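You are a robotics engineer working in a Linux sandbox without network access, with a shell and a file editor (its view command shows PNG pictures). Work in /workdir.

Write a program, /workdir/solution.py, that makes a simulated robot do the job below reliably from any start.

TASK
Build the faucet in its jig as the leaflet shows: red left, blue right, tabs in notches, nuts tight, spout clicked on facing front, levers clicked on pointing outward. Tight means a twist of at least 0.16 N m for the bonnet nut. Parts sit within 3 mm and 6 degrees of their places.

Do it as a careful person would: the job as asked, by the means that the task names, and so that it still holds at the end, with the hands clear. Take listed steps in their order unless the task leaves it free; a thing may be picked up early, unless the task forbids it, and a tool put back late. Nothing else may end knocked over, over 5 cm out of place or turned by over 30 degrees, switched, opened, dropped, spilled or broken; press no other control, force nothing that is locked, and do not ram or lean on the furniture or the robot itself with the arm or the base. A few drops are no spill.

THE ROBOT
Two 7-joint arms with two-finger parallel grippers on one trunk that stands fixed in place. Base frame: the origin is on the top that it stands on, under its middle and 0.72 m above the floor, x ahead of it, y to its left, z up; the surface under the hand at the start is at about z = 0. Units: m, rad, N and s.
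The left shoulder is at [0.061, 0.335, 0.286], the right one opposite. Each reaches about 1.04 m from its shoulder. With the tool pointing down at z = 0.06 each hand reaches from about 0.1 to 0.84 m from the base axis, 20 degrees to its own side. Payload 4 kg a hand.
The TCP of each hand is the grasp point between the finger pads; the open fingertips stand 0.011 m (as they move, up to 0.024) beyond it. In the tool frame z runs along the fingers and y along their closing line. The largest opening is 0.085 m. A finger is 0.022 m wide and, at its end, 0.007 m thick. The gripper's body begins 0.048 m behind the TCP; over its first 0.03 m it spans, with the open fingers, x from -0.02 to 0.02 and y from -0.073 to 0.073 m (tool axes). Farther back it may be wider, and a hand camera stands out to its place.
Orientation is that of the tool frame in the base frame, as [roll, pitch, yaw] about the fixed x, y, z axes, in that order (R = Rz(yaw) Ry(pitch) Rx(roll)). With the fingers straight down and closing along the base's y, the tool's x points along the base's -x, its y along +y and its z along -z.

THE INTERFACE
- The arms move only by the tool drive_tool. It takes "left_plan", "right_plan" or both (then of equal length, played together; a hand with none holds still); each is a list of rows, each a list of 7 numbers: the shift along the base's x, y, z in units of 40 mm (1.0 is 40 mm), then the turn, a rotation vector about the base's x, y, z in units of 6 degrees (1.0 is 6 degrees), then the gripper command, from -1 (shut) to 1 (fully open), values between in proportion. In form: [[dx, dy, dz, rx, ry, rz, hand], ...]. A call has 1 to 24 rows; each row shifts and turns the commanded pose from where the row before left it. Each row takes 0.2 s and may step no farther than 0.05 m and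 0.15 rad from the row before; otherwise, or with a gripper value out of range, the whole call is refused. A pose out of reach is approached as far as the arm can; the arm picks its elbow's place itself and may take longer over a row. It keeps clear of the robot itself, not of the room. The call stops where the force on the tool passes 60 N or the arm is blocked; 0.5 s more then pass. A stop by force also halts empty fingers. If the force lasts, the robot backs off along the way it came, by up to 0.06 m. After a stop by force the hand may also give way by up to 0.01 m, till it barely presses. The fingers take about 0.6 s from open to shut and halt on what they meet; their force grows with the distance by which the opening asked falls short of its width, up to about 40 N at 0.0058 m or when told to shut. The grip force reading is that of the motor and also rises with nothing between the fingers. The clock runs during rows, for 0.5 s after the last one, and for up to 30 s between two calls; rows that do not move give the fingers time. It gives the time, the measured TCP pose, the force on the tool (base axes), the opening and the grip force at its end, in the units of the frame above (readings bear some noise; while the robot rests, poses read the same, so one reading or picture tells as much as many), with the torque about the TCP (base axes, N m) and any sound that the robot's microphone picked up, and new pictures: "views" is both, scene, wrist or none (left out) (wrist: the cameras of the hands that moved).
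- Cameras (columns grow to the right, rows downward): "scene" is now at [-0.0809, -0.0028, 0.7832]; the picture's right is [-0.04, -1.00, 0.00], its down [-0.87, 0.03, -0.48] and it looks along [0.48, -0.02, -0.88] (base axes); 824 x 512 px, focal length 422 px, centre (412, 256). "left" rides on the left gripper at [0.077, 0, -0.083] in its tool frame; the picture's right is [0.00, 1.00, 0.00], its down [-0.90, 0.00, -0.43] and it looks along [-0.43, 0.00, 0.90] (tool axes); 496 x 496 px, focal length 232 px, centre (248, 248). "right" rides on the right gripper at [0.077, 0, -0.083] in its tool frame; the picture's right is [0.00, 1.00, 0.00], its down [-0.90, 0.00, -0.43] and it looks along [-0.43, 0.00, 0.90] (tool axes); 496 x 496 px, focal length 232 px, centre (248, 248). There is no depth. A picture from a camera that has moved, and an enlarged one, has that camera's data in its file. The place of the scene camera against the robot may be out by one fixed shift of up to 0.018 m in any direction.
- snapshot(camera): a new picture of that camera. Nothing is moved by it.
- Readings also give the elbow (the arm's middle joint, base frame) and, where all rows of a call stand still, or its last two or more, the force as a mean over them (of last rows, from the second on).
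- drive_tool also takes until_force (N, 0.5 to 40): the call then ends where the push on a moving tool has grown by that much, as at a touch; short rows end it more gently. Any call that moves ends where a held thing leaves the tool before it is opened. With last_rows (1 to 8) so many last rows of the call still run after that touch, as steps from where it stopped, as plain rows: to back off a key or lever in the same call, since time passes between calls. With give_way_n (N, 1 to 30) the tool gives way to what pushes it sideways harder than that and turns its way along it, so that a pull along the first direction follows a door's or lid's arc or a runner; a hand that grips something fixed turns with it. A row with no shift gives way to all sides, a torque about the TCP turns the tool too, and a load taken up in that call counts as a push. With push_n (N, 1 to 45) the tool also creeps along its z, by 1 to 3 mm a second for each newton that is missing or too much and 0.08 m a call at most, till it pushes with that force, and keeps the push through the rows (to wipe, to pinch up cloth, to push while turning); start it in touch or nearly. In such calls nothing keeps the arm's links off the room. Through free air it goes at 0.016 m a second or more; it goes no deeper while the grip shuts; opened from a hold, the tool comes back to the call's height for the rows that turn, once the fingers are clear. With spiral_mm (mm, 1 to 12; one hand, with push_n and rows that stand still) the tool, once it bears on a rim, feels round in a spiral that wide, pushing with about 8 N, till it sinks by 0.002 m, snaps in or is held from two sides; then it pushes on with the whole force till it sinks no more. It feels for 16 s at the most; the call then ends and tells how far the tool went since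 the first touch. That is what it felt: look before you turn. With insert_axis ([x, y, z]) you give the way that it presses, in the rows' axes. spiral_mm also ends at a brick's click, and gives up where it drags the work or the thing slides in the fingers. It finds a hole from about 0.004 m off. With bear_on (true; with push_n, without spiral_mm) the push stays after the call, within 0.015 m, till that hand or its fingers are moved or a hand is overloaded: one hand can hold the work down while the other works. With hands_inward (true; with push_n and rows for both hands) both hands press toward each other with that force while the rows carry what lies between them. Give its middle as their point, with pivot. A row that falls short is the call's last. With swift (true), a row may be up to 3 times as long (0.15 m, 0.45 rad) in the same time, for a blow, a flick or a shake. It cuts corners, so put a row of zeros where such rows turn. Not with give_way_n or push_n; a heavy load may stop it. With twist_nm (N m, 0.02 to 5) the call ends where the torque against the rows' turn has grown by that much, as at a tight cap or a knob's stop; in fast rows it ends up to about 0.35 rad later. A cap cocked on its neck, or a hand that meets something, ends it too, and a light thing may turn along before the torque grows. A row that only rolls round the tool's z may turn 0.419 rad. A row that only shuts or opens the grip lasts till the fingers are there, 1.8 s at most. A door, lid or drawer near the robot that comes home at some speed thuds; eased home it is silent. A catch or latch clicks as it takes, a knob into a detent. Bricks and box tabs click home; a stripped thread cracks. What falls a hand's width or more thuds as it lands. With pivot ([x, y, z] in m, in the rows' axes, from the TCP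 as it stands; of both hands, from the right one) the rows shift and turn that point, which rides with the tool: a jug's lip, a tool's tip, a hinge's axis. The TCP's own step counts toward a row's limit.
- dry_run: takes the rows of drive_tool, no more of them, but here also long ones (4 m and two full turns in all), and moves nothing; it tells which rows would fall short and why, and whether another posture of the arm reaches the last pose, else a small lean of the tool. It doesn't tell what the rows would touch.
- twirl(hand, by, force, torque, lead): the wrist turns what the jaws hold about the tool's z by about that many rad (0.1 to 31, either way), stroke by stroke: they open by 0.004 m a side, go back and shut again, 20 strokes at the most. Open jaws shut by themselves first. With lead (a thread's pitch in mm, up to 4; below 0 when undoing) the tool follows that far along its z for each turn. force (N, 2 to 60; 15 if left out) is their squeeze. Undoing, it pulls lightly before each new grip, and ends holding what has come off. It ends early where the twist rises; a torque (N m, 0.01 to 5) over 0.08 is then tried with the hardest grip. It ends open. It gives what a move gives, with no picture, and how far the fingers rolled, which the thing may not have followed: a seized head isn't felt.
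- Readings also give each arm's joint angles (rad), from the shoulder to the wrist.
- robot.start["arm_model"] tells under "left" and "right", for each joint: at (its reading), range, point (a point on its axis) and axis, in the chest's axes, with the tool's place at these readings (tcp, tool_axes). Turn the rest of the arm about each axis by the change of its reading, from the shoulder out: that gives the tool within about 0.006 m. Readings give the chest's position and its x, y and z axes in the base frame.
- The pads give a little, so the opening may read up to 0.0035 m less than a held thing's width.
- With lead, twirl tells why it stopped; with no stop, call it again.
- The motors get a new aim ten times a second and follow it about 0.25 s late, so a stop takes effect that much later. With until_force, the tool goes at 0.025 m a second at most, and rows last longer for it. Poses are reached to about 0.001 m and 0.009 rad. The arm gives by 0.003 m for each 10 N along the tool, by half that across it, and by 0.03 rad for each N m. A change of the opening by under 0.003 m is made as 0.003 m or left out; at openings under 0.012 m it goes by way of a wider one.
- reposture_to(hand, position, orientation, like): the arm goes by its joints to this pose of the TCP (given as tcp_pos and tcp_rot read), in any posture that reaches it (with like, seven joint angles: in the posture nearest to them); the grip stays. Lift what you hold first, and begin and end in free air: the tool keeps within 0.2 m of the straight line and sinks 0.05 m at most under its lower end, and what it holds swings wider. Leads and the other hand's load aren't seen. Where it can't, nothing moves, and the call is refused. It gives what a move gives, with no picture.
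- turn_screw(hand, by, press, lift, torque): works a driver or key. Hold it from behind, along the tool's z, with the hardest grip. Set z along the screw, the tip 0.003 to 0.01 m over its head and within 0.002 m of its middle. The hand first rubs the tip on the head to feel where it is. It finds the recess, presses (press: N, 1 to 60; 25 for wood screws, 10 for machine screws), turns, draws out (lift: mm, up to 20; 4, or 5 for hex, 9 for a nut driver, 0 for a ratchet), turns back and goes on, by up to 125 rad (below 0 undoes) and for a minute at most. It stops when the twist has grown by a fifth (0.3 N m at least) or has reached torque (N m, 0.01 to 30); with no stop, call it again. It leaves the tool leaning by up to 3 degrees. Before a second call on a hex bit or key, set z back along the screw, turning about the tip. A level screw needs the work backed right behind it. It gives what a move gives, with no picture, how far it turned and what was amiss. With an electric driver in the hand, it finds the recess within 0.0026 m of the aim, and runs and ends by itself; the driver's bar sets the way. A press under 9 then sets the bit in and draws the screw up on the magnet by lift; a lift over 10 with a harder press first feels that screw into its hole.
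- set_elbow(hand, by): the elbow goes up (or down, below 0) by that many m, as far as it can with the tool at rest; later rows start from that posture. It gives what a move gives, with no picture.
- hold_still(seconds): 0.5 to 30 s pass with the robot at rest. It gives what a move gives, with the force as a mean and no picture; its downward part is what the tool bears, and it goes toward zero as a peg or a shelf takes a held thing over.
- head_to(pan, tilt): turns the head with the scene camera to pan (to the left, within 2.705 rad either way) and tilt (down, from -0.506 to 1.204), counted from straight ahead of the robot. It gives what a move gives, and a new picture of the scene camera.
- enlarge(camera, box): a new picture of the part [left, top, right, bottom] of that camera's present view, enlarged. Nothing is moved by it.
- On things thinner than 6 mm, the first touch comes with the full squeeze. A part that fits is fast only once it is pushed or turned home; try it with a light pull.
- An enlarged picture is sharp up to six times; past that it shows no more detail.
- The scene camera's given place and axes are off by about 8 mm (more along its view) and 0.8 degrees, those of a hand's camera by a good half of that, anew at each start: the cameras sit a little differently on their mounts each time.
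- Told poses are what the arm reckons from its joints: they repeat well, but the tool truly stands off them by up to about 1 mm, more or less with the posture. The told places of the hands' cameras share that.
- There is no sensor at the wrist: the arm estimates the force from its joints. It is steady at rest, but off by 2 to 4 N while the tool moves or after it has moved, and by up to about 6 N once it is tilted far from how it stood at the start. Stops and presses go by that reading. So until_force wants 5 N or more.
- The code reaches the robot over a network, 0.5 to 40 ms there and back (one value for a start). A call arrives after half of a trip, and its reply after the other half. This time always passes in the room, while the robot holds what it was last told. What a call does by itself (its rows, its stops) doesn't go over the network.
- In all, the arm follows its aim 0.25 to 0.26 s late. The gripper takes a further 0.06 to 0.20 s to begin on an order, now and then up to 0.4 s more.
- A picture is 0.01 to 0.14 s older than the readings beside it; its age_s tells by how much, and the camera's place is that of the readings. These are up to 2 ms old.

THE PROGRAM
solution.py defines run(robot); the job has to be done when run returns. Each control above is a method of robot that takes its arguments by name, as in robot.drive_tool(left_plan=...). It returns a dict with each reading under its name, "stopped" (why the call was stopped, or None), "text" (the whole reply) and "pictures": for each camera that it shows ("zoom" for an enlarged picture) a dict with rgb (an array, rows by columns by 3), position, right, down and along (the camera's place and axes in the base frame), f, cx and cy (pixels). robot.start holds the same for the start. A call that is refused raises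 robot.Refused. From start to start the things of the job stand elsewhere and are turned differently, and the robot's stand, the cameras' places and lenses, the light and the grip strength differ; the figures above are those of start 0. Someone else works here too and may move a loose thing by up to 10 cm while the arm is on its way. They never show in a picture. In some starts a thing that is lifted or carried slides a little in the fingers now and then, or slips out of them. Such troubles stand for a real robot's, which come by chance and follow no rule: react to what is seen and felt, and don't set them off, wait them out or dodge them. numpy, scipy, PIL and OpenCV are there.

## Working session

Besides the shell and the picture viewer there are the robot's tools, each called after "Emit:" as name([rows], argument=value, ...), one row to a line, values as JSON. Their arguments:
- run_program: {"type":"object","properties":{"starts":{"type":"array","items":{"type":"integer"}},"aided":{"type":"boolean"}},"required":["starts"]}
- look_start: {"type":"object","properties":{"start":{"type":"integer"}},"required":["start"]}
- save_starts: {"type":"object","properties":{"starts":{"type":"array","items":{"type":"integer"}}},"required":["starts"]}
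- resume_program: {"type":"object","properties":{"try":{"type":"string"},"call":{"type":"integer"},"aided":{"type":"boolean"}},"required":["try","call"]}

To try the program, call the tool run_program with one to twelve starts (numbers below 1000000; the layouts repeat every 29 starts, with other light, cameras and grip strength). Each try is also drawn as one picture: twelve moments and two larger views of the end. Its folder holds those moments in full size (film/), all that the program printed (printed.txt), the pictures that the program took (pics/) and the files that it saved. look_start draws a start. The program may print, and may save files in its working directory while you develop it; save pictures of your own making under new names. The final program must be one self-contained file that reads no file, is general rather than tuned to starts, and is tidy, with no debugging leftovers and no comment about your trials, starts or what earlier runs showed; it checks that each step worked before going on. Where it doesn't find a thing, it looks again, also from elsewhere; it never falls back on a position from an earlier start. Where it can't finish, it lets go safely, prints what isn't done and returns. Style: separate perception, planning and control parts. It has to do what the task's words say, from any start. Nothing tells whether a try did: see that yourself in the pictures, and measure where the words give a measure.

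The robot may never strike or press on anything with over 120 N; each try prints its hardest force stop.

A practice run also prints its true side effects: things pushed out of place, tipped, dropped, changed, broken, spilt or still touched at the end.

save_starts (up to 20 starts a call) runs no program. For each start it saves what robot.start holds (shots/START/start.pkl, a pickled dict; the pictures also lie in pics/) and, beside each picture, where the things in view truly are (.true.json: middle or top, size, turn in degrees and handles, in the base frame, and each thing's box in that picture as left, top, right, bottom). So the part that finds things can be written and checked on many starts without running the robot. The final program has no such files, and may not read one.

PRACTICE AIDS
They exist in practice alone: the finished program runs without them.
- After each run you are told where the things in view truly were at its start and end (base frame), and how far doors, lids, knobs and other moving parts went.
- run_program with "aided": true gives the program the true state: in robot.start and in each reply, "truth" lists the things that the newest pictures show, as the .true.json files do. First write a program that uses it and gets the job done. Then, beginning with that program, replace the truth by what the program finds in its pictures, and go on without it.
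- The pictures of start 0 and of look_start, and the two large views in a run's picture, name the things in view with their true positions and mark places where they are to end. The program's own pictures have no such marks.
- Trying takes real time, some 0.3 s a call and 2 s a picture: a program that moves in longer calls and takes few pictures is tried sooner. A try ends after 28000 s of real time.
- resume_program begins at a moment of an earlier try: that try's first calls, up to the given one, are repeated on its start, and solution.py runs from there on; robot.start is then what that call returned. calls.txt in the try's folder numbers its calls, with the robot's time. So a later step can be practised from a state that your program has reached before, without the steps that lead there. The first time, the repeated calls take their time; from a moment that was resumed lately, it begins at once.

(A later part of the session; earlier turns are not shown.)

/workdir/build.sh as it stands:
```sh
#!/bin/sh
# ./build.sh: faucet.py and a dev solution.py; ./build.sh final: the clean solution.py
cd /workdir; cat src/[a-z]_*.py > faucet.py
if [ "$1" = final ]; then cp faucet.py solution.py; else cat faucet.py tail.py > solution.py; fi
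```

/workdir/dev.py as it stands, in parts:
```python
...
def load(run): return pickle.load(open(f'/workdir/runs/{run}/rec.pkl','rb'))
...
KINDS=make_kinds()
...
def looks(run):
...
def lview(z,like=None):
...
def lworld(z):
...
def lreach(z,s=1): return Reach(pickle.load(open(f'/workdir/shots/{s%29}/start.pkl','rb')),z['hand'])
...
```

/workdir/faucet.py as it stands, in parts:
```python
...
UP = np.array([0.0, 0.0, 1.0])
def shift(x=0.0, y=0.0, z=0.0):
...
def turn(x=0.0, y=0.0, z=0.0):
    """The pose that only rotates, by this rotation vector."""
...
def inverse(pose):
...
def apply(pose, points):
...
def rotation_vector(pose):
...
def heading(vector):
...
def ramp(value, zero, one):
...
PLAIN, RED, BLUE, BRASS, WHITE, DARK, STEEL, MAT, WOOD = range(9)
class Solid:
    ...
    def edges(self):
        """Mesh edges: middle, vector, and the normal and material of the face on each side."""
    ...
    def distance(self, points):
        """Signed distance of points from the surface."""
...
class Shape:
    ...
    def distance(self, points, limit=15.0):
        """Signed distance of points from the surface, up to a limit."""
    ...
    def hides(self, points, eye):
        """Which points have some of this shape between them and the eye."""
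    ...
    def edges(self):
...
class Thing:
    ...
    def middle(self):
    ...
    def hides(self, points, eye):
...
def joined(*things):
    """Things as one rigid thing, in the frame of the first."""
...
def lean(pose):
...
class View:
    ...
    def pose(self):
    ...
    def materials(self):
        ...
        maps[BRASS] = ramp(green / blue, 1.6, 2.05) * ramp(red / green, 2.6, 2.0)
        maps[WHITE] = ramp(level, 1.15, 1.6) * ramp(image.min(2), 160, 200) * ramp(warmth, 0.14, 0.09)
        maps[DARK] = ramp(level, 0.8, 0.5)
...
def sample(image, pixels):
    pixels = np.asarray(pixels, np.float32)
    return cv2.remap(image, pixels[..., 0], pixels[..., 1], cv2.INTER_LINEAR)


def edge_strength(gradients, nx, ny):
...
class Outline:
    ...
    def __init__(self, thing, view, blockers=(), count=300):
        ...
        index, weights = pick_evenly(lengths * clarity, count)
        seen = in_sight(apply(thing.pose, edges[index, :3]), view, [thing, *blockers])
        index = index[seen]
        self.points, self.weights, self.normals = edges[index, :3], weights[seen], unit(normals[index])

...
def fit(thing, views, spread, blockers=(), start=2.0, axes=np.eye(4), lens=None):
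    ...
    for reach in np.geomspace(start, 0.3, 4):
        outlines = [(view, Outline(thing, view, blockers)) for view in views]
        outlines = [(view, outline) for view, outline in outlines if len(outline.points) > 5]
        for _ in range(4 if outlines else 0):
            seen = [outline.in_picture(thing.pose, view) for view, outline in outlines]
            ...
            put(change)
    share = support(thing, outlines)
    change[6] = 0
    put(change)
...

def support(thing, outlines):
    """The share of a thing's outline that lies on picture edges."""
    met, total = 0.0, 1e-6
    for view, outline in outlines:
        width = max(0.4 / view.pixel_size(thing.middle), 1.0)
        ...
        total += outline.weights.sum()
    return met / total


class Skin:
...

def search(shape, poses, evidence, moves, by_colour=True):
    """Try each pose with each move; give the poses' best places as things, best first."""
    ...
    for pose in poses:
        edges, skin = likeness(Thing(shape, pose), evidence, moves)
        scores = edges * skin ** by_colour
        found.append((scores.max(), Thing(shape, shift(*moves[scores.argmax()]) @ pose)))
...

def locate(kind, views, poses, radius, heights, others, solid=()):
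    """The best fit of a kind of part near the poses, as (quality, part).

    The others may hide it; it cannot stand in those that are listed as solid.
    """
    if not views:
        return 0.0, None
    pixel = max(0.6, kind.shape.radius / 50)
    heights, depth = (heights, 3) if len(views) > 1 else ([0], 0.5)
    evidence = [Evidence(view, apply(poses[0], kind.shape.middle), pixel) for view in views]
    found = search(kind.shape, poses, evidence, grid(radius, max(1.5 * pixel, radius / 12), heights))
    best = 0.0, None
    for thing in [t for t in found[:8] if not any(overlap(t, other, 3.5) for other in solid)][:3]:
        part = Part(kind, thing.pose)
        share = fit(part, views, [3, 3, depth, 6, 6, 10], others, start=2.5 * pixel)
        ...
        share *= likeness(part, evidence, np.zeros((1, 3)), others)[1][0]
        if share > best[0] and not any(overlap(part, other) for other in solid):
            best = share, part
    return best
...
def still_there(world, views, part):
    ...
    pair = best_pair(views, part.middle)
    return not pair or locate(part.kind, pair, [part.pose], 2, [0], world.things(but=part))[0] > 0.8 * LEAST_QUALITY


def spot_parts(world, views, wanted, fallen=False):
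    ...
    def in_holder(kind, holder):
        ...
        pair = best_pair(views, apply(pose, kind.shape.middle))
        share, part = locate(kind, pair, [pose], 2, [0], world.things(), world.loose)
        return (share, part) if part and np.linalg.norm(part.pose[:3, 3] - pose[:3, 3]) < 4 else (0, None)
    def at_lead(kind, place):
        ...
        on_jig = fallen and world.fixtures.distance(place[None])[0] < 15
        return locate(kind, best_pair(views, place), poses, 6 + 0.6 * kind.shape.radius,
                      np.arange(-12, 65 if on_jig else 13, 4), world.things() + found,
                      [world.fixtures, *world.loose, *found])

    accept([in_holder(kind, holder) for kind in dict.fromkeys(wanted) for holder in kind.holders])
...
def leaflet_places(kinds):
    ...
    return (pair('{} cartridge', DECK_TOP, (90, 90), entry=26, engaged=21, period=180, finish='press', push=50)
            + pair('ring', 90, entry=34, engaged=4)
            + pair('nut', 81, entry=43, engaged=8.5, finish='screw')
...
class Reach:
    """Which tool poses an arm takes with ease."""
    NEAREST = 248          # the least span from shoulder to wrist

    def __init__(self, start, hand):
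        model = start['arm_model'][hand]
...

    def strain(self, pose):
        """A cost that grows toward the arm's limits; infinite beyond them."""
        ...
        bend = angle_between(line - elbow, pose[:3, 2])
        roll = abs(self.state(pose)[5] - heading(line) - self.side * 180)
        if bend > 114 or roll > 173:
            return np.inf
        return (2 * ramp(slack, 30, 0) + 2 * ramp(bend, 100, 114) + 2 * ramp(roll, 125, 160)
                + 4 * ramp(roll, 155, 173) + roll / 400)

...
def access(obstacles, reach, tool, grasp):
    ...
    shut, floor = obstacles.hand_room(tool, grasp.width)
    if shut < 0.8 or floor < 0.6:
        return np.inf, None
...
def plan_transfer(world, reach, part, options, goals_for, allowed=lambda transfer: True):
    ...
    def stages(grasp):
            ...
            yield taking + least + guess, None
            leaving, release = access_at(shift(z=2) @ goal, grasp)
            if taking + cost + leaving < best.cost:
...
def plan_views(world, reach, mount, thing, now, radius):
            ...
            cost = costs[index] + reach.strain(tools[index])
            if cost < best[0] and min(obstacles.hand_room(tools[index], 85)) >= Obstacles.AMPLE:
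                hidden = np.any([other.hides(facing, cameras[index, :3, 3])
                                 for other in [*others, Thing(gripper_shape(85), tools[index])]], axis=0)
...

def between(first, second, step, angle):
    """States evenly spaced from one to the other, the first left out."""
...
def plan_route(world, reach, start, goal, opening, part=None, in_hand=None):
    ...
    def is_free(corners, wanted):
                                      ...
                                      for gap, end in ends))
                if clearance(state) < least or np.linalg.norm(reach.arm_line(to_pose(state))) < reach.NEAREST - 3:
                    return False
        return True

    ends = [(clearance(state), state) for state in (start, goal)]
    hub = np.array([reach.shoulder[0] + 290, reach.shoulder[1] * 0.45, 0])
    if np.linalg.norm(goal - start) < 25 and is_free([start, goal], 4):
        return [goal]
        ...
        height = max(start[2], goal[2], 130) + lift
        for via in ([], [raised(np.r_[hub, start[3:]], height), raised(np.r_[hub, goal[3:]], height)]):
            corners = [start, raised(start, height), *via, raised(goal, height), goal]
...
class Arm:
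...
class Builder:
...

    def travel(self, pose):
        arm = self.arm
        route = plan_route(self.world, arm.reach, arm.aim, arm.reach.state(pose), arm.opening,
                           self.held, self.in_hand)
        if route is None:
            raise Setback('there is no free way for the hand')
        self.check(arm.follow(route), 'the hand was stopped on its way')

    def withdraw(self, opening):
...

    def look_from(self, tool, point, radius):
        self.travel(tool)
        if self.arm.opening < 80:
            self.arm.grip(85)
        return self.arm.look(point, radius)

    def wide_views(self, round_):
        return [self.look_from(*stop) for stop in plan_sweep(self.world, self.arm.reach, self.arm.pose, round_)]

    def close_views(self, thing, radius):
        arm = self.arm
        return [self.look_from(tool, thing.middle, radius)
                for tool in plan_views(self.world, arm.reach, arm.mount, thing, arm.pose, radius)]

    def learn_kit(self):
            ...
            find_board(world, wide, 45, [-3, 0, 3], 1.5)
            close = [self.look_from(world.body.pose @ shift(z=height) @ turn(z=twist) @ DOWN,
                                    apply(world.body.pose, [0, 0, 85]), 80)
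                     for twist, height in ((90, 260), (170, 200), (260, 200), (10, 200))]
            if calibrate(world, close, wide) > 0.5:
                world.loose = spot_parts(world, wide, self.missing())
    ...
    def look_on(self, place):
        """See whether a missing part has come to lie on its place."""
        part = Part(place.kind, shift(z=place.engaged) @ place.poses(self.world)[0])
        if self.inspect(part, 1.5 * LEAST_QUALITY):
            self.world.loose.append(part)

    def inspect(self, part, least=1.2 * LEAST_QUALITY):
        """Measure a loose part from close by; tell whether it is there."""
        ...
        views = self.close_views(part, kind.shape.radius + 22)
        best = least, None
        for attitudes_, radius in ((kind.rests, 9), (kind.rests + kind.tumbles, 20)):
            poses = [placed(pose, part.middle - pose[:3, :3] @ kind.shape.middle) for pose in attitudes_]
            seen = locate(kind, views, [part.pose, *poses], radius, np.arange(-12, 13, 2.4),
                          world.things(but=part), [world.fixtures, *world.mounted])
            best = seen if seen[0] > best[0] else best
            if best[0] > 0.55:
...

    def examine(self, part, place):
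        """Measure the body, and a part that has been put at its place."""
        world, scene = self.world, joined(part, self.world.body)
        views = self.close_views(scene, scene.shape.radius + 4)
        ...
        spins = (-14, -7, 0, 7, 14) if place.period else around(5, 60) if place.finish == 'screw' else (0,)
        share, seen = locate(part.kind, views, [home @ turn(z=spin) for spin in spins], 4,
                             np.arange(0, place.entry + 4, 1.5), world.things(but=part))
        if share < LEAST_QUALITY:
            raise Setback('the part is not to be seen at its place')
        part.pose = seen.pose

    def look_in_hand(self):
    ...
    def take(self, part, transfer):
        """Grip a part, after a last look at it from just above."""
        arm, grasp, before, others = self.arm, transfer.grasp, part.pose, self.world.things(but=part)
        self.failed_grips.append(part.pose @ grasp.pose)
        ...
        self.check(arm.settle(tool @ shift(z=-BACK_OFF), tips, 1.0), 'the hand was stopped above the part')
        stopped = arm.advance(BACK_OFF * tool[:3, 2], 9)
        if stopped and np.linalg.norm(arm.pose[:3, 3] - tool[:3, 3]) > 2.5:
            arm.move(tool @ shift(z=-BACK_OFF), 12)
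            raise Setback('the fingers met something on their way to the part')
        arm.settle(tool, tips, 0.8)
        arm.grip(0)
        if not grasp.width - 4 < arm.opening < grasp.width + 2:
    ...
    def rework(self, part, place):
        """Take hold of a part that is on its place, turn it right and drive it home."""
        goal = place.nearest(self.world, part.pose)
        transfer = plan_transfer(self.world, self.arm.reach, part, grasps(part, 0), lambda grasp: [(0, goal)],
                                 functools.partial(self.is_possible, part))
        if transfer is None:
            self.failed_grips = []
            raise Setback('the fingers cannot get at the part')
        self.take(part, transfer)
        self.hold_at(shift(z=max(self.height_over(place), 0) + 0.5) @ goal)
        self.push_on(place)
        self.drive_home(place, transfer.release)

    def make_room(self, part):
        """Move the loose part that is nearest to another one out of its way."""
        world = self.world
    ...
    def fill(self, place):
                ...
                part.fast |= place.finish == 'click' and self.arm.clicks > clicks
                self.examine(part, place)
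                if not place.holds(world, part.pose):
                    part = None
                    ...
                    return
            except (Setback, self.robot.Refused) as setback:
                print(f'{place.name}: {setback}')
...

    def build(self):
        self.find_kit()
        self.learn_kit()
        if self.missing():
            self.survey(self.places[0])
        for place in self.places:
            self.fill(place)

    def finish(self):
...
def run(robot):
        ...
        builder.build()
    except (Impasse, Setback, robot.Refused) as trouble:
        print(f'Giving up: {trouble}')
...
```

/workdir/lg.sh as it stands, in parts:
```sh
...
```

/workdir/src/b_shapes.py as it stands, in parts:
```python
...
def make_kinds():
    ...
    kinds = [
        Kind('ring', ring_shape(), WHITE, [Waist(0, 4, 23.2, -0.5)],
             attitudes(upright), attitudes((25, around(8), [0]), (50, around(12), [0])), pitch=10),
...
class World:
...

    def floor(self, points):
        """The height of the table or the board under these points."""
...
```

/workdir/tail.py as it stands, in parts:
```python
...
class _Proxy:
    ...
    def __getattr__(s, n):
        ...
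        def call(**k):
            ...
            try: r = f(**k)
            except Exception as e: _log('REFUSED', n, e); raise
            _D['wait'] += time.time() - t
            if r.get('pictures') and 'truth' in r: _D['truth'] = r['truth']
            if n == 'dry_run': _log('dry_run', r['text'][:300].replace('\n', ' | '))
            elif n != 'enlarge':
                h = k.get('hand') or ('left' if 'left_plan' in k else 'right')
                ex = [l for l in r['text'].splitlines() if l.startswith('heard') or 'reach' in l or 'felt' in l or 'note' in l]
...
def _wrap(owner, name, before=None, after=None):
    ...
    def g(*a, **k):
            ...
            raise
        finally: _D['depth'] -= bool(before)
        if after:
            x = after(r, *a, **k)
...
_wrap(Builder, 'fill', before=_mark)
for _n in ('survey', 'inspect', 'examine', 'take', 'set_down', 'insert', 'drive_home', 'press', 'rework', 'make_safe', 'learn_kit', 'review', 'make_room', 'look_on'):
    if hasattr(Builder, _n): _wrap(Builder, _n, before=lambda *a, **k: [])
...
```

```bash
cd /workdir && cp -r src t/src_022 && cat > t/ed.py <<'E'
import sys
def rep(f,*pairs):
    p='/workdir/src/'+[x for x in __import__('os').listdir('/workdir/src') if x.startswith(f)][0]
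    s=open(p).read()
    for a,b in zip(pairs[::2],pairs[1::2]):
        assert s.count(a)==1,(s.count(a),a)
        s=s.replace(a,b)
    open(p,'w').write(s)
E
cat > t/e1.py <<'E'
from ed import rep
rep('c',
'''    pixels = np.asarray(pixels, np.float32)
    return cv2.remap''','''    pixels = np.asarray(pixels, np.float32)
    if not pixels.size:
        return np.zeros(pixels.shape[:-1] + image.shape[2:], image.dtype)
    return cv2.remap''',
'''        seen = in_sight(apply(thing.pose, edges[index, :3]), view, [thing, *blockers])
        index = index[seen]
''','''        points = apply(thing.pose, edges[index, :3])
        seen = ~thing.hides(points, view.eye)
        self.whole = weights[seen].sum()
        seen[seen] = in_sight(points[seen], view, blockers)
        index = index[seen]
''',
'''        outlines = [(view, Outline(thing, view, blockers)) for view in views]
        outlines = [(view, outline) for view, outline in outlines if len(outline.points) > 5]
''','''        drawn = [(view, Outline(thing, view, blockers)) for view in views]
        outlines = [(view, outline) for view, outline in drawn if len(outline.points) > 5]
''',
'''    share = support(thing, outlines)
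''','''    share = support(thing, drawn, 0 if lens else 0.4)
''',
'''def support(thing, outlines):
    """The share of a thing's outline that lies on picture edges."""
    met, total = 0.0, 1e-6
''','''def support(thing, outlines, least_shown=0.4):
    """The share of a thing's outline that lies on picture edges; less, if little of it is in sight."""
    met, total = 0.0, 1e-6
''',
'''    return met / total
''','''    return met / max(total, least_shown * sum(outline.whole for _, outline in outlines))
''',
'''def search(shape, poses, evidence, moves, by_colour=True):''','''def search(shape, poses, evidence, moves, by_colour=True, blockers=()):''',
'''likeness(Thing(shape, pose), evidence, moves)
''','''likeness(Thing(shape, pose), evidence, moves, blockers)
''',
'''def locate(kind, views, poses, radius, heights, others, solid=()):
    """The best fit of a kind of part near the poses, as (quality, part).

    The others may hide it; it cannot stand in those that are listed as solid.
    """
    if not views:
        return 0.0, None
    pixel = max(0.6, kind.shape.radius / 50)
    heights, depth = (heights, 3) if len(views) > 1 else ([0], 0.5)
    evidence = [Evidence(view, apply(poses[0], kind.shape.middle), pixel) for view in views]
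    found = search(kind.shape, poses, evidence, grid(radius, max(1.5 * pixel, radius / 12), heights))
    best = 0.0, None
    for thing in [t for t in found[:8] if not any(overlap(t, other, 3.5) for other in solid)][:3]:
''','''def could_lie(world, thing, others, leeway):
    """Whether a thing would rest on something and stand in nothing, give or take."""
    if world.is_on_post(thing.pose):
        return True
    others, points = [other for other in others if other is not world.leaflet], thing.points
    gap = min(np.min(points[:, 2] - world.floor(points)), *(other.distance(points).min() for other in others))
    return gap < 3 * leeway and not any(overlap(thing, other, leeway) for other in others)


def locate(world, kind, views, poses, radius, heights, others):
    """The best fit of a kind of part near the poses and among the other things, as (quality, part)."""
    if not views:
        return 0.0, None
    pixel = max(0.6, kind.shape.radius / 50)
    heights, depth = (heights, 3) if len(views) > 1 else ([0], 0.5)
    evidence = [Evidence(view, apply(poses[0], kind.shape.middle), pixel) for view in views]
    found = search(kind.shape, poses, evidence, grid(radius, max(1.5 * pixel, radius / 12), heights),
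                   blockers=others if radius < 5 else ())
    best = 0.0, None
    for thing in itertools.islice((t for t in found[:10] if could_lie(world, t, others, 3.5)), 3):
''',
'''        if share > best[0] and not any(overlap(part, other) for other in solid):
''','''        if share > best[0] and could_lie(world, part, others, 2):
''',
'''    return not pair or locate(part.kind, pair, [part.pose], 2, [0], world.things(but=part))[0] > 0.8 * LEAST_QUALITY
''','''    share, _ = locate(world, part.kind, pair, [part.pose], 2, [0], world.things(but=part))
    return not pair or share > 0.8 * LEAST_QUALITY
''',
'''locate(kind, pair, [pose], 2, [0], world.things(), world.loose)''','''locate(world, kind, pair, [pose], 2, [0], world.things())''',
'''        return locate(kind, best_pair(views, place), poses, 6 + 0.6 * kind.shape.radius,
                      np.arange(-12, 65 if on_jig else 13, 4), world.things() + found,
                      [world.fixtures, *world.loose, *found])
''','''        return locate(world, kind, best_pair(views, place), poses, 6 + 0.6 * kind.shape.radius,
                      np.arange(-12, 65 if on_jig else 13, 4), world.things() + found)
''')
rep('b',
'''Waist(0, 4, 23.2, -0.5)''','''Waist(0, 4, 23.2, -2.5)''',
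'''    def floor(self, points):''','''    def is_on_post(self, pose):
        """Whether a part in this pose would be on a seat, the spigot or the rod's guide."""
        foot = apply(inverse(self.body.pose), pose[:3, 3])
        posts = np.array([(-SEAT_X, 0), (SEAT_X, 0), (0, 0), (0, GUIDE_Y)])
        return lean(pose) < 15 and foot[2] > DECK_TOP - 5 and np.linalg.norm(posts - foot[:2], axis=1).min() < 6

    def floor(self, points):''')
rep('d',
'''pair('ring', 90, entry=34, engaged=4)''','''pair('ring', 90, entry=34, engaged=8)''',
'''    if shut < 0.8 or floor < 0.6:''','''    if shut < 0.8 or floor < 0.2:''',
'''access_at(shift(z=2) @ goal, grasp)''','''access_at(shift(z=2 - min(part.kind.waists[0].tip, 0)) @ goal, grasp)''',
'''    def strain(self, pose):''','''    def roll(self, state):
        """About how far the last joint is from its middle."""
        return state[5] - heading(self.arm_line(to_pose(state))) - self.side * 180

    def strain(self, pose):''',
'''        roll = abs(self.state(pose)[5] - heading(line) - self.side * 180)
        if bend > 114 or roll > 173:''','''        roll = abs(self.roll(self.state(pose)))
        if bend > 114 or roll > self.MOST_ROLL:''',
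'''    NEAREST = 248          # the least span from shoulder to wrist
''','''    NEAREST = 248          # the least span from shoulder to wrist
    MOST_ROLL = 173
''',
'''4 * ramp(roll, 155, 173)''','''4 * ramp(roll, 155, self.MOST_ROLL)''',
'''                if clearance(state) < least or np.linalg.norm(reach.arm_line(to_pose(state))) < reach.NEAREST - 3:
                    return False
        return True

    ends = [(clearance(state), state) for state in (start, goal)]
    hub = np.array([reach.shoulder[0] + 290, reach.shoulder[1] * 0.45, 0])
''','''                if (clearance(state) < least or abs(reach.roll(state)) > most_roll
                        or np.linalg.norm(reach.arm_line(to_pose(state))) < reach.NEAREST - 3):
                    return False
        return True

    def in_the_open(end):
        """A state in front of the shoulder, with the wrist much as it is at an end."""
        state = np.r_[reach.shoulder[0] + 290, reach.shoulder[1] * 0.45, 0, end[3:]]
        state[5] += np.clip(reach.roll(end), -140, 140) - reach.roll(state)
        return state

    ends = [(clearance(state), state) for state in (start, goal)]
    most_roll = max(reach.MOST_ROLL, *(abs(reach.roll(state)) + 1 for state in (start, goal)))
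''',
'''[raised(np.r_[hub, start[3:]], height), raised(np.r_[hub, goal[3:]], height)]''','''[raised(in_the_open(end), height) for end in (start, goal)]''')
rep('e',
'''        part = Part(place.kind, shift(z=place.engaged) @ place.poses(self.world)[0])
        if self.inspect(part, 1.5 * LEAST_QUALITY):
            self.world.loose.append(part)

    def inspect(self, part, least=1.2 * LEAST_QUALITY):''','''        part = Part(place.kind, place.poses(self.world)[0])
        if self.examine(part, place, place.entry, 1.4 * LEAST_QUALITY):
            self.world.loose.append(part)

    def inspect(self, part):''',
'''        best = least, None
''','''        best = 1.2 * LEAST_QUALITY, None
''',
'''            seen = locate(kind, views, [part.pose, *poses], radius, np.arange(-12, 13, 2.4),
                          world.things(but=part), [world.fixtures, *world.mounted])
''','''            seen = locate(world, kind, views, [part.pose, *poses], radius, np.arange(-12, 13, 2.4),
                          world.things(but=part))
''',
'''    def examine(self, part, place):
        """Measure the body, and a part that has been put at its place."""
''','''    def examine(self, part, place, highest, least=0.8 * LEAST_QUALITY):
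        """Measure the body, and a part that is at its place or up to some height over it; tell whether it is."""
''',
'''        share, seen = locate(part.kind, views, [home @ turn(z=spin) for spin in spins], 4,
                             np.arange(0, place.entry + 4, 1.5), world.things(but=part))
        if share < LEAST_QUALITY:
            raise Setback('the part is not to be seen at its place')
        part.pose = seen.pose
''','''        share, seen = max((locate(world, part.kind, views, [shift(z=height) @ home @ turn(z=spin) for spin in spins],
                                  3, np.arange(-1.5, 6.1, 1.5), world.things(but=part))
                           for height in np.arange(0, highest, 7.5)), key=lambda found: found[0])
        if share > least:
            part.pose = seen.pose
        return share > least
''',
'''                self.examine(part, place)
''','''                if not self.examine(part, place, place.engaged):
                    raise Setback('the part is not to be seen at its place')
''')
E
cd t && python e1.py && cd .. && sed -i 's/_wrap(None, .locate., after=lambda r, kind, views/_wrap(None, "locate", after=lambda r, w, kind, views/; s/after=lambda r, b, p, pl: \[.off place.,/after=lambda r, b, p, pl, *a: [r, "off place",/' tail.py && ./build.sh && cat > t/t_exam.py <<'E'
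# scores of examine for present and absent parts, from recorded examine views
from dev import *
import collections
places=leaflet_places(KINDS)
S=collections.defaultdict(list)
for run in sys.argv[1:]:
    L=pickle.load(open(f'runs/{run}/looks.pkl','rb'))['looks'];done=set()
    for i,z in enumerate(L[:-2]):
        if 'examine' in z['tag'] and 'examine' in L[i+1]['tag'] and len(z['filled']) not in done and len(z['filled'])>=int(__import__('os').environ.get('FROM',0)):
            k=len(z['filled']);done.add(k);w=lworld(z);views=[lview(z),lview(L[i+1])]
            pl=places[k];cand=[p for p in w.loose if p.kind is pl.kind];part=min(cand,key=lambda p:pl.error(w,p.pose)[0])
            refit_body(w,views,but=part)
            def ex(part,place,highest):
                home=place.nearest(w,part.pose)
                spins=(-14,-7,0,7,14) if place.period else around(5,60) if place.finish=='screw' else (0,)
                sh,seen=max((locate(w,part.kind,views,[shift(z=h)@home@turn(z=s) for s in spins],3,np.arange(-1.5,6.1,1.5),w.things(but=part)) for h in np.arange(0,highest,7.5)),key=lambda f:f[0])
                return sh,(np.array(place.error(w,seen.pose)) if seen else None),seen
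            t=time.time();a=ex(part,pl,pl.engaged);t=time.time()-t
            out=f'{run[4:]} {pl.name}: {a[0]:.2f} {a[1]} {t:.1f}s'
            if k+1<len(places):
                part.pose=pl.nearest(w,part.pose);w.loose.remove(part);w.mounted.append(part)
                n=places[k+1];b=ex(Part(n.kind,n.poses(w)[0]),n,n.entry);out+=f' | absent {n.name} {b[0]:.2f} {b[1]}'
            print(out,flush=True)
E
export OPENBLAS_NUM_THREADS=1 PYTHONPATH=$PYTHONPATH:/workdir; (FROM=5 python t/t_exam.py 022_start{2,3,7,10,11,24} > t/o1 2>&1 &) ; python t/t_exam.py 020_start4 022_start24; sleep 5; cat t/o1
```

```text
start4 left cartridge: 0.44 [ 1.14 -0.69  0.08 -3.61] 1.2s | absent right cartridge 0.07 [ 1.12 -3.81  0.09  0.  ]
start4 right cartridge: 0.52 [ 0.59 12.56  0.1  -2.19] 1.3s | absent left ring 0.07 [1.01 8.87 0.1  0.  ]
start4 left ring: 0.70 [0.64 0.4  0.1  0.  ] 0.3s | absent right ring 0.06 [ 0.66 -1.53  0.1   0.  ]
start4 right ring: 0.74 [ 0.65 -1.47  0.1   0.  ] 0.3s | absent left nut 0.05 [ 3.92 -0.69 11.25  0.  ]
start4 left nut: 0.34 [0.1  0.13 0.11 0.  ] 0.8s | absent right nut 0.05 [ 2.93  2.31 11.31  0.  ]
start4 right nut: 0.45 [ 0.51 -0.45  0.12  0.  ] 0.7s | absent collar 0.16 [ 0.22 14.48  0.12  0.  ]
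start4 collar: 0.43 [0.53 1.08 0.11 0.  ] 0.2s | absent left bell 0.06 [ 4.11 49.97  3.44  0.  ]
start4 left bell: 0.40 [ 0.95 -0.45  0.11  0.  ] 0.1s | absent right bell 0.05 [ 1.75 47.41  0.76  0.  ]
start4 right bell: 0.52 [0.42 0.25 0.12 0.  ] 0.2s | absent lift rod 0.07 [ 1.5  21.75  0.12  0.  ]
start4 lift rod: 0.46 [1.54 1.62 1.71 0.  ] 0.1s | absent spout 0.12 [  9.12  15.65   0.12 -13.29]
start4 spout: 0.35 [ 0.42 -0.19  0.12 -1.56] 0.4s | absent left lever 0.03 [  4.45   5.23   0.11 -14.51]
start4 left lever: 0.57 [ 0.97  1.26  6.4  18.3 ] 0.4s | absent right lever 0.04 [  4.83  -2.86   0.11 -10.47]
start4 right lever: 0.58 [ 0.34  1.4   0.15 -0.6 ] 0.4s
start24 left cartridge: 0.62 [ 0.75  0.58  0.09 -1.87] 1.2s | absent right cartridge 0.09 [ 1.35 -0.38  7.   -4.3 ]
start24 right cartridge: 0.65 [ 0.69  0.24  0.11 -0.11] 1.2s | absent left ring 0.07 [ 1.35 -1.53  9.54  0.  ]
start24 left ring: 0.25 [0.78 0.   0.12 0.  ] 0.3s | absent right ring 0.05 [ 1.86 -1.03 10.21  0.  ]
start24 right ring: 0.36 [0.29 0.69 0.13 0.  ] 0.3s | absent left nut 0.06 [0.35 0.99 7.75 0.  ]
start24 left nut: 0.43 [0.23 0.26 0.14 0.  ] 0.8s | absent right nut 0.07 [ 4.56 33.91  0.14  0.  ]
start24 right nut: 0.49 [0.28 0.09 0.14 0.  ] 0.7s | absent collar 0.11 [3.01 6.74 0.14 0.  ]
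start24 collar: 0.46 [0.75 0.56 0.15 0.  ] 0.2s | absent left bell 0.03 [ 6.37 -1.59  0.15  0.  ]
start2 right nut: 0.40 [ 0.24 -0.18  0.06  0.  ] 0.8s | absent collar 0.14 [0.92 9.58 0.06 0.  ]
start2 collar: 0.50 [0.74 0.45 0.08 0.  ] 0.2s | absent left bell 0.09 [ 6.27 30.03  0.08  0.  ]
start3 right nut: 0.42 [0.04 0.11 0.14 0.  ] 0.8s | absent collar 0.17 [ 0.18 14.96  0.14  0.  ]
start3 collar: 0.46 [0.64 0.34 0.16 0.  ] 0.2s | absent left bell 0.03 [5.67 1.31 1.09 0.  ]
start7 right nut: 0.37 [ 0.23 -0.15  0.2   0.  ] 0.7s | absent collar 0.13 [ 0.31 13.28  9.48  0.  ]
start7 collar: 0.45 [0.64 0.21 0.22 0.  ] 0.2s | absent left bell 0.03 [5.24 2.2  2.26 0.  ]
start10 right nut: 0.37 [ 0.28 -0.07  0.11  0.  ] 0.8s | absent collar 0.16 [ 0.92 11.72  8.28  0.  ]
start10 collar: 0.34 [0.42 0.59 0.12 0.  ] 0.2s | absent left bell 0.08 [ 2.3  54.68  0.12  0.  ]
start11 right nut: 0.45 [ 0.25 -0.36  0.1   0.  ] 0.7s | absent collar 0.12 [ 1.29 13.03 10.4   0.  ]
start11 collar: 0.41 [0.74 0.72 0.1  0.  ] 0.1s | absent left bell 0.06 [ 5.05 -3.75  3.5   0.  ]
start24 right nut: 0.49 [0.28 0.09 0.14 0.  ] 0.7s | absent collar 0.11 [3.01 6.74 0.14 0.  ]
start24 collar: 0.46 [0.75 0.56 0.15 0.  ] 0.2s | absent left bell 0.03 [ 6.37 -1.59  0.15  0.  ]
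```

```bash
cd /workdir && export OPENBLAS_NUM_THREADS=1 PYTHONPATH=$PYTHONPATH:/workdir; cat > t/a.py <<'E'
from dev import *
ims=[];lab=[]
for s in (24,3,7,11,10,2):
    L=pickle.load(open(f'runs/022_start{s}/looks.pkl','rb'))['looks']
    idx=[i for i,z in enumerate(L) if 'examine' in z['tag'] and len(z['filled'])==2][:2]
    for i in idx[:1]:
        z=L[i];v=lview(z);w=lworld(z)
        p=Part(KINDS['ring'],w.body.pose@shift(-51,0,90))
        sk=Skin(p,v,w.things());px=v.project(apply(p.pose,sk.points))
        c=sample(v.rgb,px[None])[0]*v.lens.gains+6
        m=v.materials()
        lv=np.percentile(cv2.resize((v.rgb*v.lens.gains+6).max(2),(16,16),interpolation=cv2.INTER_AREA),25)
        print(s,np.median(c,0),lv,sample(m[WHITE],px[None]).mean(),v.lens.gains)
        ims+=[v.rgb,np.dstack([m[WHITE]*255]*3).astype('u1')];lab+=[s,'']
sheet(ims,4,300,labels=lab)
E
python t/a.py
```

```text
24 [212.82 193.35 175.75] 93.501816 0.36364564 [1.01 0.98 1.02]
3 [269.5  254.41 237.95] 107.79451 0.7327848 [1.04 0.99 0.97]
7 [248.16 226.59 207.25] 113.73942 0.7175272 [1.06 0.99 0.95]
11 [265.04 251.88 237.  ] 101.462166 0.8653816 [1.02 0.98 1.  ]
10 [271.43 258.55 235.81] 120.208084 0.8001192 [1.05 1.02 0.94]
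2 [280.77 259.62 236.25] 128.32175 0.9040335 [1.12 1.   0.9 ]
```

```bash
cd /workdir && LOOKS=1 ./lg.sh 022_start7 "fill collar" 4000 | grep -B12 -A6 -m1 "no free way" | cut -c1-170; cat runs/022_start7/printed.txt | sort | uniq -c
```

```text
 494 <locate collar 0.45 [-67.3 -148. 27. 120.1 179.4] ERR[-437.8 -86.2 -53.5 120.1 0. ] 
 494 <locate collar 0.32 [-65.2 -62.2 30.6 117.1 179.8] ERR[-435.4 -0.2 -49.4 117.1 0. ] 
 494 <locate collar 0.3 [-60.4 -109.9 39.7 118.7 179.5] ERR[-430.8 -47.9 -40.6 118.7 0. ] 
 494 <spot_parts ['collar'] (3.2s)
 494 inspect
 499 <look 123 [39.6 -108.5 185.3 -0.1 -0.2 30. ] 
 501 <look 124 [-103.7 -109.7 184.8 0.3 -0.2 -29.8] 
 501 <locate collar 0.03 [-70.4 -68.9 26.2 117.5 -178.2] ERR[-440.7 -6.4 -53.9 117.5 0. ] 
 501 <locate collar 0.18 [-54.8 -45.9 29.7 82.7 179.1] ERR[-445.7 16.2 -43.9 82.7 0. ] 
 501 make_safe
 501 survey
 501 <plan_route NONE [-103.4 -110.2 185.3 0. -0. -30. ] [149.8 -47.6 310. 0. 0. -270. ] 
 501 SETBACK survey there is no free way for the hand
 501 make_safe
 501 survey
 501 <plan_route NONE [-103.4 -110.2 185.3 0. -0. -30. ] [149.8 -47.6 310. 0. 0. -270. ] 
 501 SETBACK survey there is no free way for the hand
 501 make_safe
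 501 survey
      1 Giving up: the collar could not be fitted
      1 Not fitted: collar, left bell, right bell, lift rod, spout, left lever, right lever
      1 collar: the part is no longer where it was
      6 collar: the part is not where it was expected
      5 collar: there is no free way for the hand
      1 right nut: the fingers did not close on the part
      1 right nut: the part is not where it was expected
```

```bash
cd /workdir && cat > t/e2.py <<'E'
from ed import rep
rep('c','ramp(image.min(2), 160, 200) * ramp(warmth, 0.14, 0.09)','ramp(image.min(2), 135, 180) * ramp(warmth, 0.15, 0.1)')
rep('d',
'''    def in_the_open(end):
        """A state in front of the shoulder, with the wrist much as it is at an end."""
        state = np.r_[reach.shoulder[0] + 290, reach.shoulder[1] * 0.45, 0, end[3:]]
        state[5] += np.clip(reach.roll(end), -140, 140) - reach.roll(state)
        return state
''','''    def way_out(end, height):
        """Corners from an end to the open room before the shoulder, past the trunk if need be."""
        corners = [raised(end, height)]
        for x, y in [(50, 85), (170, 85)] * int(end[0] < 100) + [(350, 150)]:
            if x > end[0] or x == 350:
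                corners.append(np.r_[x, reach.side * y, height, corners[-1][3:]])
                roll = reach.roll(corners[-1])
                corners[-1][5] += np.clip(roll, -150, 150) - roll
        return corners
''',
'''        for via in ([], [raised(in_the_open(end), height) for end in (start, goal)]):
            corners = [start, raised(start, height), *via, raised(goal, height), goal]
''','''        out, back = way_out(start, height), way_out(goal, height)[::-1]
        for via in ([out[0], back[-1]], out + back):
            corners = [start, *via, goal]
''')
E
cd t && python e2.py && cd .. && ./build.sh && cat > t/t_route.py <<'E'
from dev import *
rng=np.random.default_rng(0)
for run,s in (('022_start7',7),('022_start3',3)):
    L=pickle.load(open(f'runs/{run}/looks.pkl','rb'))['looks'];z=L[20];w=lworld(z);r=lreach(z,s)
    ob=Obstacles(w,w.things());n=bad=0;t=time.time()
    home=r.state(w.body.pose@shift(z=200)@turn(z=90)@DOWN)
    while n<150:
        sw=rng.normal(0,18,2)*(rng.random()<.5)
        st=np.r_[rng.uniform(-150,250) if n%2 else rng.uniform(-150,850),rng.uniform(-300,300),rng.choice([80,185,245,305]),sw,rng.uniform(0,360)];T=to_pose(st)
        if r.strain(T)==np.inf or min(ob.hand_room(T,85))<8: continue
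        n+=1;st=r.state(T)
        if plan_route(w,r,st,home,85) is None: bad+=1;print(s,st,round(r.roll(st)),round(np.linalg.norm(r.arm_line(T))))
    print(bad,n,time.time()-t)
E
export OPENBLAS_NUM_THREADS=1 PYTHONPATH=$PYTHONPATH:/workdir; python t/t_route.py
```

```text
7 [-133.47  187.96  245.      2.26   -2.38 -141.61] -73 611
7 [-104.03  137.41  305.      0.     -0.    -26.13] 45 597
7 [-94.43 122.27  80.     0.    -0.   -64.4 ] 7 492
7 [  25.41  104.88  185.    -14.48   -5.22 -229.38] -146 556
7 [ -51.73  135.25  245.    -10.77   13.81 -188.68] -102 586
7 [ -73.49  160.     80.      0.     -0.   -187.42] -112 521
7 [ -94.64  184.86   80.     -2.26  -19.72 -158.7 ] -94 595
7 [-106.05  165.56  305.      0.     -0.   -244.25] -172 620
7 [-124.39  151.45  305.     -0.01  -38.39 -114.9 ] -62 666
7 [-148.35  139.03  185.      0.     -0.   -227.32] -161 556
7 [-141.34 -263.78  245.     35.22   11.34 -470.73] -148 272
7 [ -75.35  146.92  185.     -2.3   -38.95 -178.15] -122 607
12 150 5.275329113006592
3 [-114.4   137.17  305.      0.     -0.     29.77] -19 421
3 [-146.24  -95.32   80.     16.32  -12.37   28.87] -34 590
3 [ -39.71 -175.13  245.     -9.84  -18.49  233.97] 167 557
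3 [  38.48 -221.95  185.    -22.32  -14.53   81.45] 4 484
3 [-136.21   76.9   245.     -3.41  -36.22  108.85] 76 494
3 [ -56.25 -210.31  305.    -18.37  -39.99   -6.43] -62 602
3 [ -79.52 -121.39  305.      0.     -0.     -0.37] -74 580
3 [ -50.26 -193.05  185.    -11.85   -2.37   18.62] -57 521
8 150 4.391731023788452
```

```bash
cd /workdir && cat > t/e3.py <<'E'
from ed import rep
rep('d',
'''            if cost < best[0] and min(obstacles.hand_room(tools[index], 85)) >= Obstacles.AMPLE:
''','''            if (cost < best[0] and min(obstacles.hand_room(tools[index], 85)) >= Obstacles.AMPLE
                    and not is_dead_end(world, reach, tools[index])):
''',
'''def between(first, second, step, angle):''','''def is_dead_end(world, reach, tool):
    """Whether the trunk bars the open hand's way from a pose to the room over the faucet."""
    over = reach.state(world.body.pose @ shift(z=250) @ turn(z=90) @ DOWN)
    return tool[0, 3] < 150 and plan_route(world, reach, reach.state(tool), over, 85) is None


def between(first, second, step, angle):''')
rep('e',
'''    def travel(self, pose):
        arm = self.arm
        route = plan_route(self.world, arm.reach, arm.aim, arm.reach.state(pose), arm.opening,
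                           self.held, self.in_hand)
        if route is None:
            raise Setback('there is no free way for the hand')
        self.check(arm.follow(route), 'the hand was stopped on its way')
''','''    def route_to(self, pose):
        arm = self.arm
        return plan_route(self.world, arm.reach, arm.aim, arm.reach.state(pose), arm.opening,
                          self.held, self.in_hand)

    def travel(self, pose):
        route = self.route_to(pose)
        if route is None:
            raise Setback('there is no free way for the hand')
        self.check(self.arm.follow(route), 'the hand was stopped on its way')
        miss = inverse(pose) @ self.arm.pose
        if np.linalg.norm(miss[:3, 3]) > 15 or np.linalg.norm(rotation_vector(miss)) > 10:
            raise Setback('the arm does not get there')
''',
'''    def look_from(self, tool, point, radius):
        self.travel(tool)
        if self.arm.opening < 80:
            self.arm.grip(85)
        return self.arm.look(point, radius)

    def wide_views(self, round_):
        return [self.look_from(*stop) for stop in plan_sweep(self.world, self.arm.reach, self.arm.pose, round_)]

    def close_views(self, thing, radius):
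        arm = self.arm
        return [self.look_from(tool, thing.middle, radius)
                for tool in plan_views(self.world, arm.reach, arm.mount, thing, arm.pose, radius)]
''','''    def views_from(self, stops):
        """Pictures from those of the stops (tool pose, aim, radius) to which there is a way."""
        arm, views = self.arm, []
        for tool, point, radius in stops:
            route = self.route_to(tool)
            if route is not None:
                self.check(arm.follow(route), 'the hand was stopped on its way')
                if arm.opening < 80:
                    arm.grip(85)
                views.append(arm.look(point, radius))
        if not views:
            raise Setback('there is no way to a viewpoint')
        return views

    def wide_views(self, round_):
        return self.views_from(plan_sweep(self.world, self.arm.reach, self.arm.pose, round_))

    def close_views(self, thing, radius):
        tools = plan_views(self.world, self.arm.reach, self.arm.mount, thing, self.arm.pose, radius)
        return self.views_from([(tool, thing.middle, radius) for tool in tools])
''',
'''            close = [self.look_from(world.body.pose @ shift(z=height) @ turn(z=twist) @ DOWN,
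                                    apply(world.body.pose, [0, 0, 85]), 80)
                     for twist, height in ((90, 260), (170, 200), (260, 200), (10, 200))]
''','''            close = self.views_from([
                (world.body.pose @ shift(z=height) @ turn(z=twist) @ DOWN, apply(world.body.pose, 85 * UP), 80)
                for twist, height in ((90, 260), (170, 200), (260, 200), (10, 200))])
''',
'''        stopped = arm.advance(BACK_OFF * tool[:3, 2], 9)
        if stopped and np.linalg.norm(arm.pose[:3, 3] - tool[:3, 3]) > 2.5:
            arm.move(tool @ shift(z=-BACK_OFF), 12)
            raise Setback('the fingers met something on their way to the part')
        arm.settle(tool, tips, 0.8)
''','''        flat = np.max(part.points[:, 2] - self.world.floor(part.middle)) < 7
        stopped = arm.advance((BACK_OFF + 4 * flat) * tool[:3, 2], 9)
        if stopped and np.linalg.norm(arm.pose[:3, 3] - tool[:3, 3]) > 2.5 + 2 * flat:
            arm.move(tool @ shift(z=-BACK_OFF), 12)
            raise Setback('the fingers met something on their way to the part')
        if flat:
            arm.move(arm.pose @ shift(z=fingertip(arm.opening) - fingertip(grasp.width)))
        else:
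            arm.settle(tool, tips, 0.8)
''',
'''        """Grip a part, after a last look at it from just above."""
''','''        """Grip a part, after a last look at it from just above. For a flat one the fingers feel for the floor."""
''',
'''    def examine(self, part, place, highest, least=0.8 * LEAST_QUALITY):
        """Measure the body, and a part that is at its place or up to some height over it; tell whether it is."""
        world, scene = self.world, joined(part, self.world.body)
        views = self.close_views(scene, scene.shape.radius + 4)
        refit_body(world, views, but=part)
''','''    def examine(self, part, place, highest, least=0.8 * LEAST_QUALITY):
        """Measure the body, and a part that is at its place or up to some height over it; tell whether it is."""
        world, scene = self.world, joined(part, self.world.body)
        views = self.close_views(scene, scene.shape.radius + 4)
        refit_body(world, views, but=part)
''',
'''        self.take(part, transfer)
        self.hold_at(shift(z=max(self.height_over(place), 0) + 0.5) @ goal)
''','''        self.take(part, transfer)
        if place.finish == 'screw' and part.fast:
            part.fast = False
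            self.arm.twirl(by=-8, force=30, lead=-1.5)
            return self.withdraw(transfer.release)
        self.hold_at(shift(z=max(self.height_over(place), 0) + 0.5) @ goal)
''',
'''        """Take hold of a part that is on its place, turn it right and drive it home."""
''','''        """Take hold of a part that is on its place, turn it right and drive it home.

        A nut that has gone tight short of home sits askew, and is undone first.
        """
''',
'''            except (Setback, self.robot.Refused) as setback:''','''            except (Setback, self.robot.Refused, ValueError, cv2.error) as setback:''',
'''    def build(self):
        self.find_kit()
        self.learn_kit()
        if self.missing():
            self.survey(self.places[0])
        for place in self.places:
            self.fill(place)
''','''    def review(self, place):
        """See that a part is still right after the later steps; if it is not, fit it again."""
        world, part = self.world, self.filled[place]
        for _ in range(2):
            if self.examine(part, place, place.engaged) and place.is_met(world, part.pose):
                return
        world.mounted.remove(part)
        world.loose.append(self.filled.pop(place))
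        self.fill(place)

    def build(self):
        self.find_kit()
        self.learn_kit()
        if self.missing():
            self.survey(self.places[0])
        for place in self.places:
            self.fill(place)
        for place in self.places[-4:-1]:
            self.review(place)
''',
'''    except (Impasse, Setback, robot.Refused) as trouble:''','''    except Exception as trouble:''')
E
cd t && python e3.py && cd .. && python - <<'E'
s=open('tail.py').read()
s=s.replace("""            raise
        finally:""","""            raise
        except Exception as e:
            if not getattr(e, 'seen', 0): e.seen = 1; _log('CRASH', traceback.format_exc()[-1500:])
            raise
        finally:""")
s=s.replace("'make_room', 'look_on'","'make_room', 'look_on', 'build', 'finish'")
s=s.replace("elif n != 'enlarge':","elif n != 'enlarge':\n                if n == 'drive_tool' and sys._getframe(2).f_code.co_name == 'grip' and sys._getframe(3).f_code.co_name == 'take': _log('grip', r[_D['b'].arm.hand + '_opening'] * 1000)")
open('tail.py','w').write(s)
E
./build.sh; sed -n '/^def _wrap/,/^def _snap/p' tail.py; export OPENBLAS_NUM_THREADS=1; cat t_plan.py | head -40
```

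```text
def _wrap(owner, name, before=None, after=None):
    f = getattr(owner, name) if owner else globals()[name]
    def g(*a, **k):
        if before: _log(name, *before(*a, **k))
        _D['depth'] += bool(before); t = time.process_time()
        try: r = f(*a, **k)
        except Setback as e:
            if not getattr(e, 'seen', 0): e.seen = 1; _log('SETBACK', name, e)
            raise
        except Exception as e:
            if not getattr(e, 'seen', 0): e.seen = 1; _log('CRASH', traceback.format_exc()[-1500:])
            raise
        finally: _D['depth'] -= bool(before)
        if after:
            x = after(r, *a, **k)
            if x is not None: _log('<' + name, *x, '(%.1fs)' % (time.process_time() - t) if time.process_time() - t > 1 else '')
        return r
    setattr(owner, name, g) if owner else globals().__setitem__(name, g)
def _snap(b):
from dev import *
import json
LOC=pickle.load(open('loc.pkl','rb'))
def layout(s):
    T={}
    for c in ['scene','left','right']:
        for x in json.load(open(f'shots/{s}/pics/000_{c}.true.json'))['things']: T[x['name'],tuple(x['centre'])]=x
    T=list(T.values());b=[t for t in T if 'board' in t['name']][0]
    w=World();w.put_board(shift(b['centre'][0]*1000,b['centre'][1]*1000)@turn(z=b['yaw']))
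    for t in T:
        n=NAME.get(t['name'])
        if not n: continue
        k=KINDS[n];c=np.array(t['centre'])*1000;loc=apply(inverse(w.board.pose),c)
        if t['tilt']<1: P=tpose(n,t);P[2,3]=round(t['foot_top_z'][0]*1000)
        else:
            if 'lever' in n: A=turn(z=t['yaw']+YAW0.get(n,0))@turn(y=t['tilt'])
            elif 'cart' in n: A=turn(z=t['yaw']+90)@turn(y=90)@turn(z=90)
            else: A=w.board.pose@turn(z=-90 if loc[1]<-135 else 180)@turn(y=t['tilt'])
            P=placed(A,0);P=placed(P,c-apply(P,k.shape.middle))
        for o in LOC:
            if o[0]==s%29 and o[2]==n and o[4]['tilt']>3 and np.linalg.norm(np.array(o[4]['centre'])*1000-c)<3: P=o[3]
        w.loose.append(Part(k,P))
    return w
if __name__=='__main__':
  for s in map(int,sys.argv[1:]):
    w=layout(s);st=pickle.load(open(f'shots/{s}/start.pkl','rb'));reach=Reach(st,'left' if w.body.pose[1,1]<0 else 'right');out=[];t0=time.time()
    for place in leaflet_places(KINDS):
        c=[p for p in w.loose if p.kind is place.kind]
        if not c: out.append(place.name+' unseen');continue
        part=min(c,key=lambda p:np.linalg.norm(p.middle-(w.body.pose@place.home)[:3,3]));o=''
        for k in range(4):
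            tr,m=plan_step(w,reach,part,place)
            if tr is None: o+=' NONE';break
            if not m or tr.cost>4 or k: o+=f" {'M' if m else 'S'}{tr.cost:.0f}/p{angle_between(tr.grasp.pose[:3,2],-UP):.0f}/t{angle_between((part.pose@tr.grasp.pose)[:3,2],-UP):.0f}/g{(tr.opening-tr.grasp.width)/2:.0f},{(tr.release-tr.grasp.width)/2:.0f}"
            part.pose=tr.goal;part.staged=True
            if m: break
        part.pose=w.body.pose@place.home;w.loose.remove(part);w.mounted.append(part)
        if o: out.append(place.name+o)
    print(s,round(time.time()-t0),'; '.join(out),flush=True)
```

```bash
cd /workdir && export OPENBLAS_NUM_THREADS=1; timeout 500 python t_plan.py 0 3 15 19 22; pkill -f mon.txt
```

```text
0 9 right cartridge S22/p90/t0/g7,7 S7/p60/t30/g7,7 M0/p0/t4/g7,7; right nut S5/p30/t30/g7,7 M1/p0/t0/g7,7
3 1 right nut S1/p10/t10/g4,7 M1/p0/t0/g7,7; left lever M8/p0/t4/g7,7
15 8 right cartridge S19/p105/t21/g4,4 S7/p60/t30/g7,7 M1/p0/t4/g7,7
19 3 right cartridge S8/p60/t31/g7,7 M0/p0/t4/g7,7; collar S5/p20/t20/g7,7 M4/p0/t0/g7,3; left lever S5/p21/t19/g4,7 M0/p0/t0/g7,7
22 1 
```

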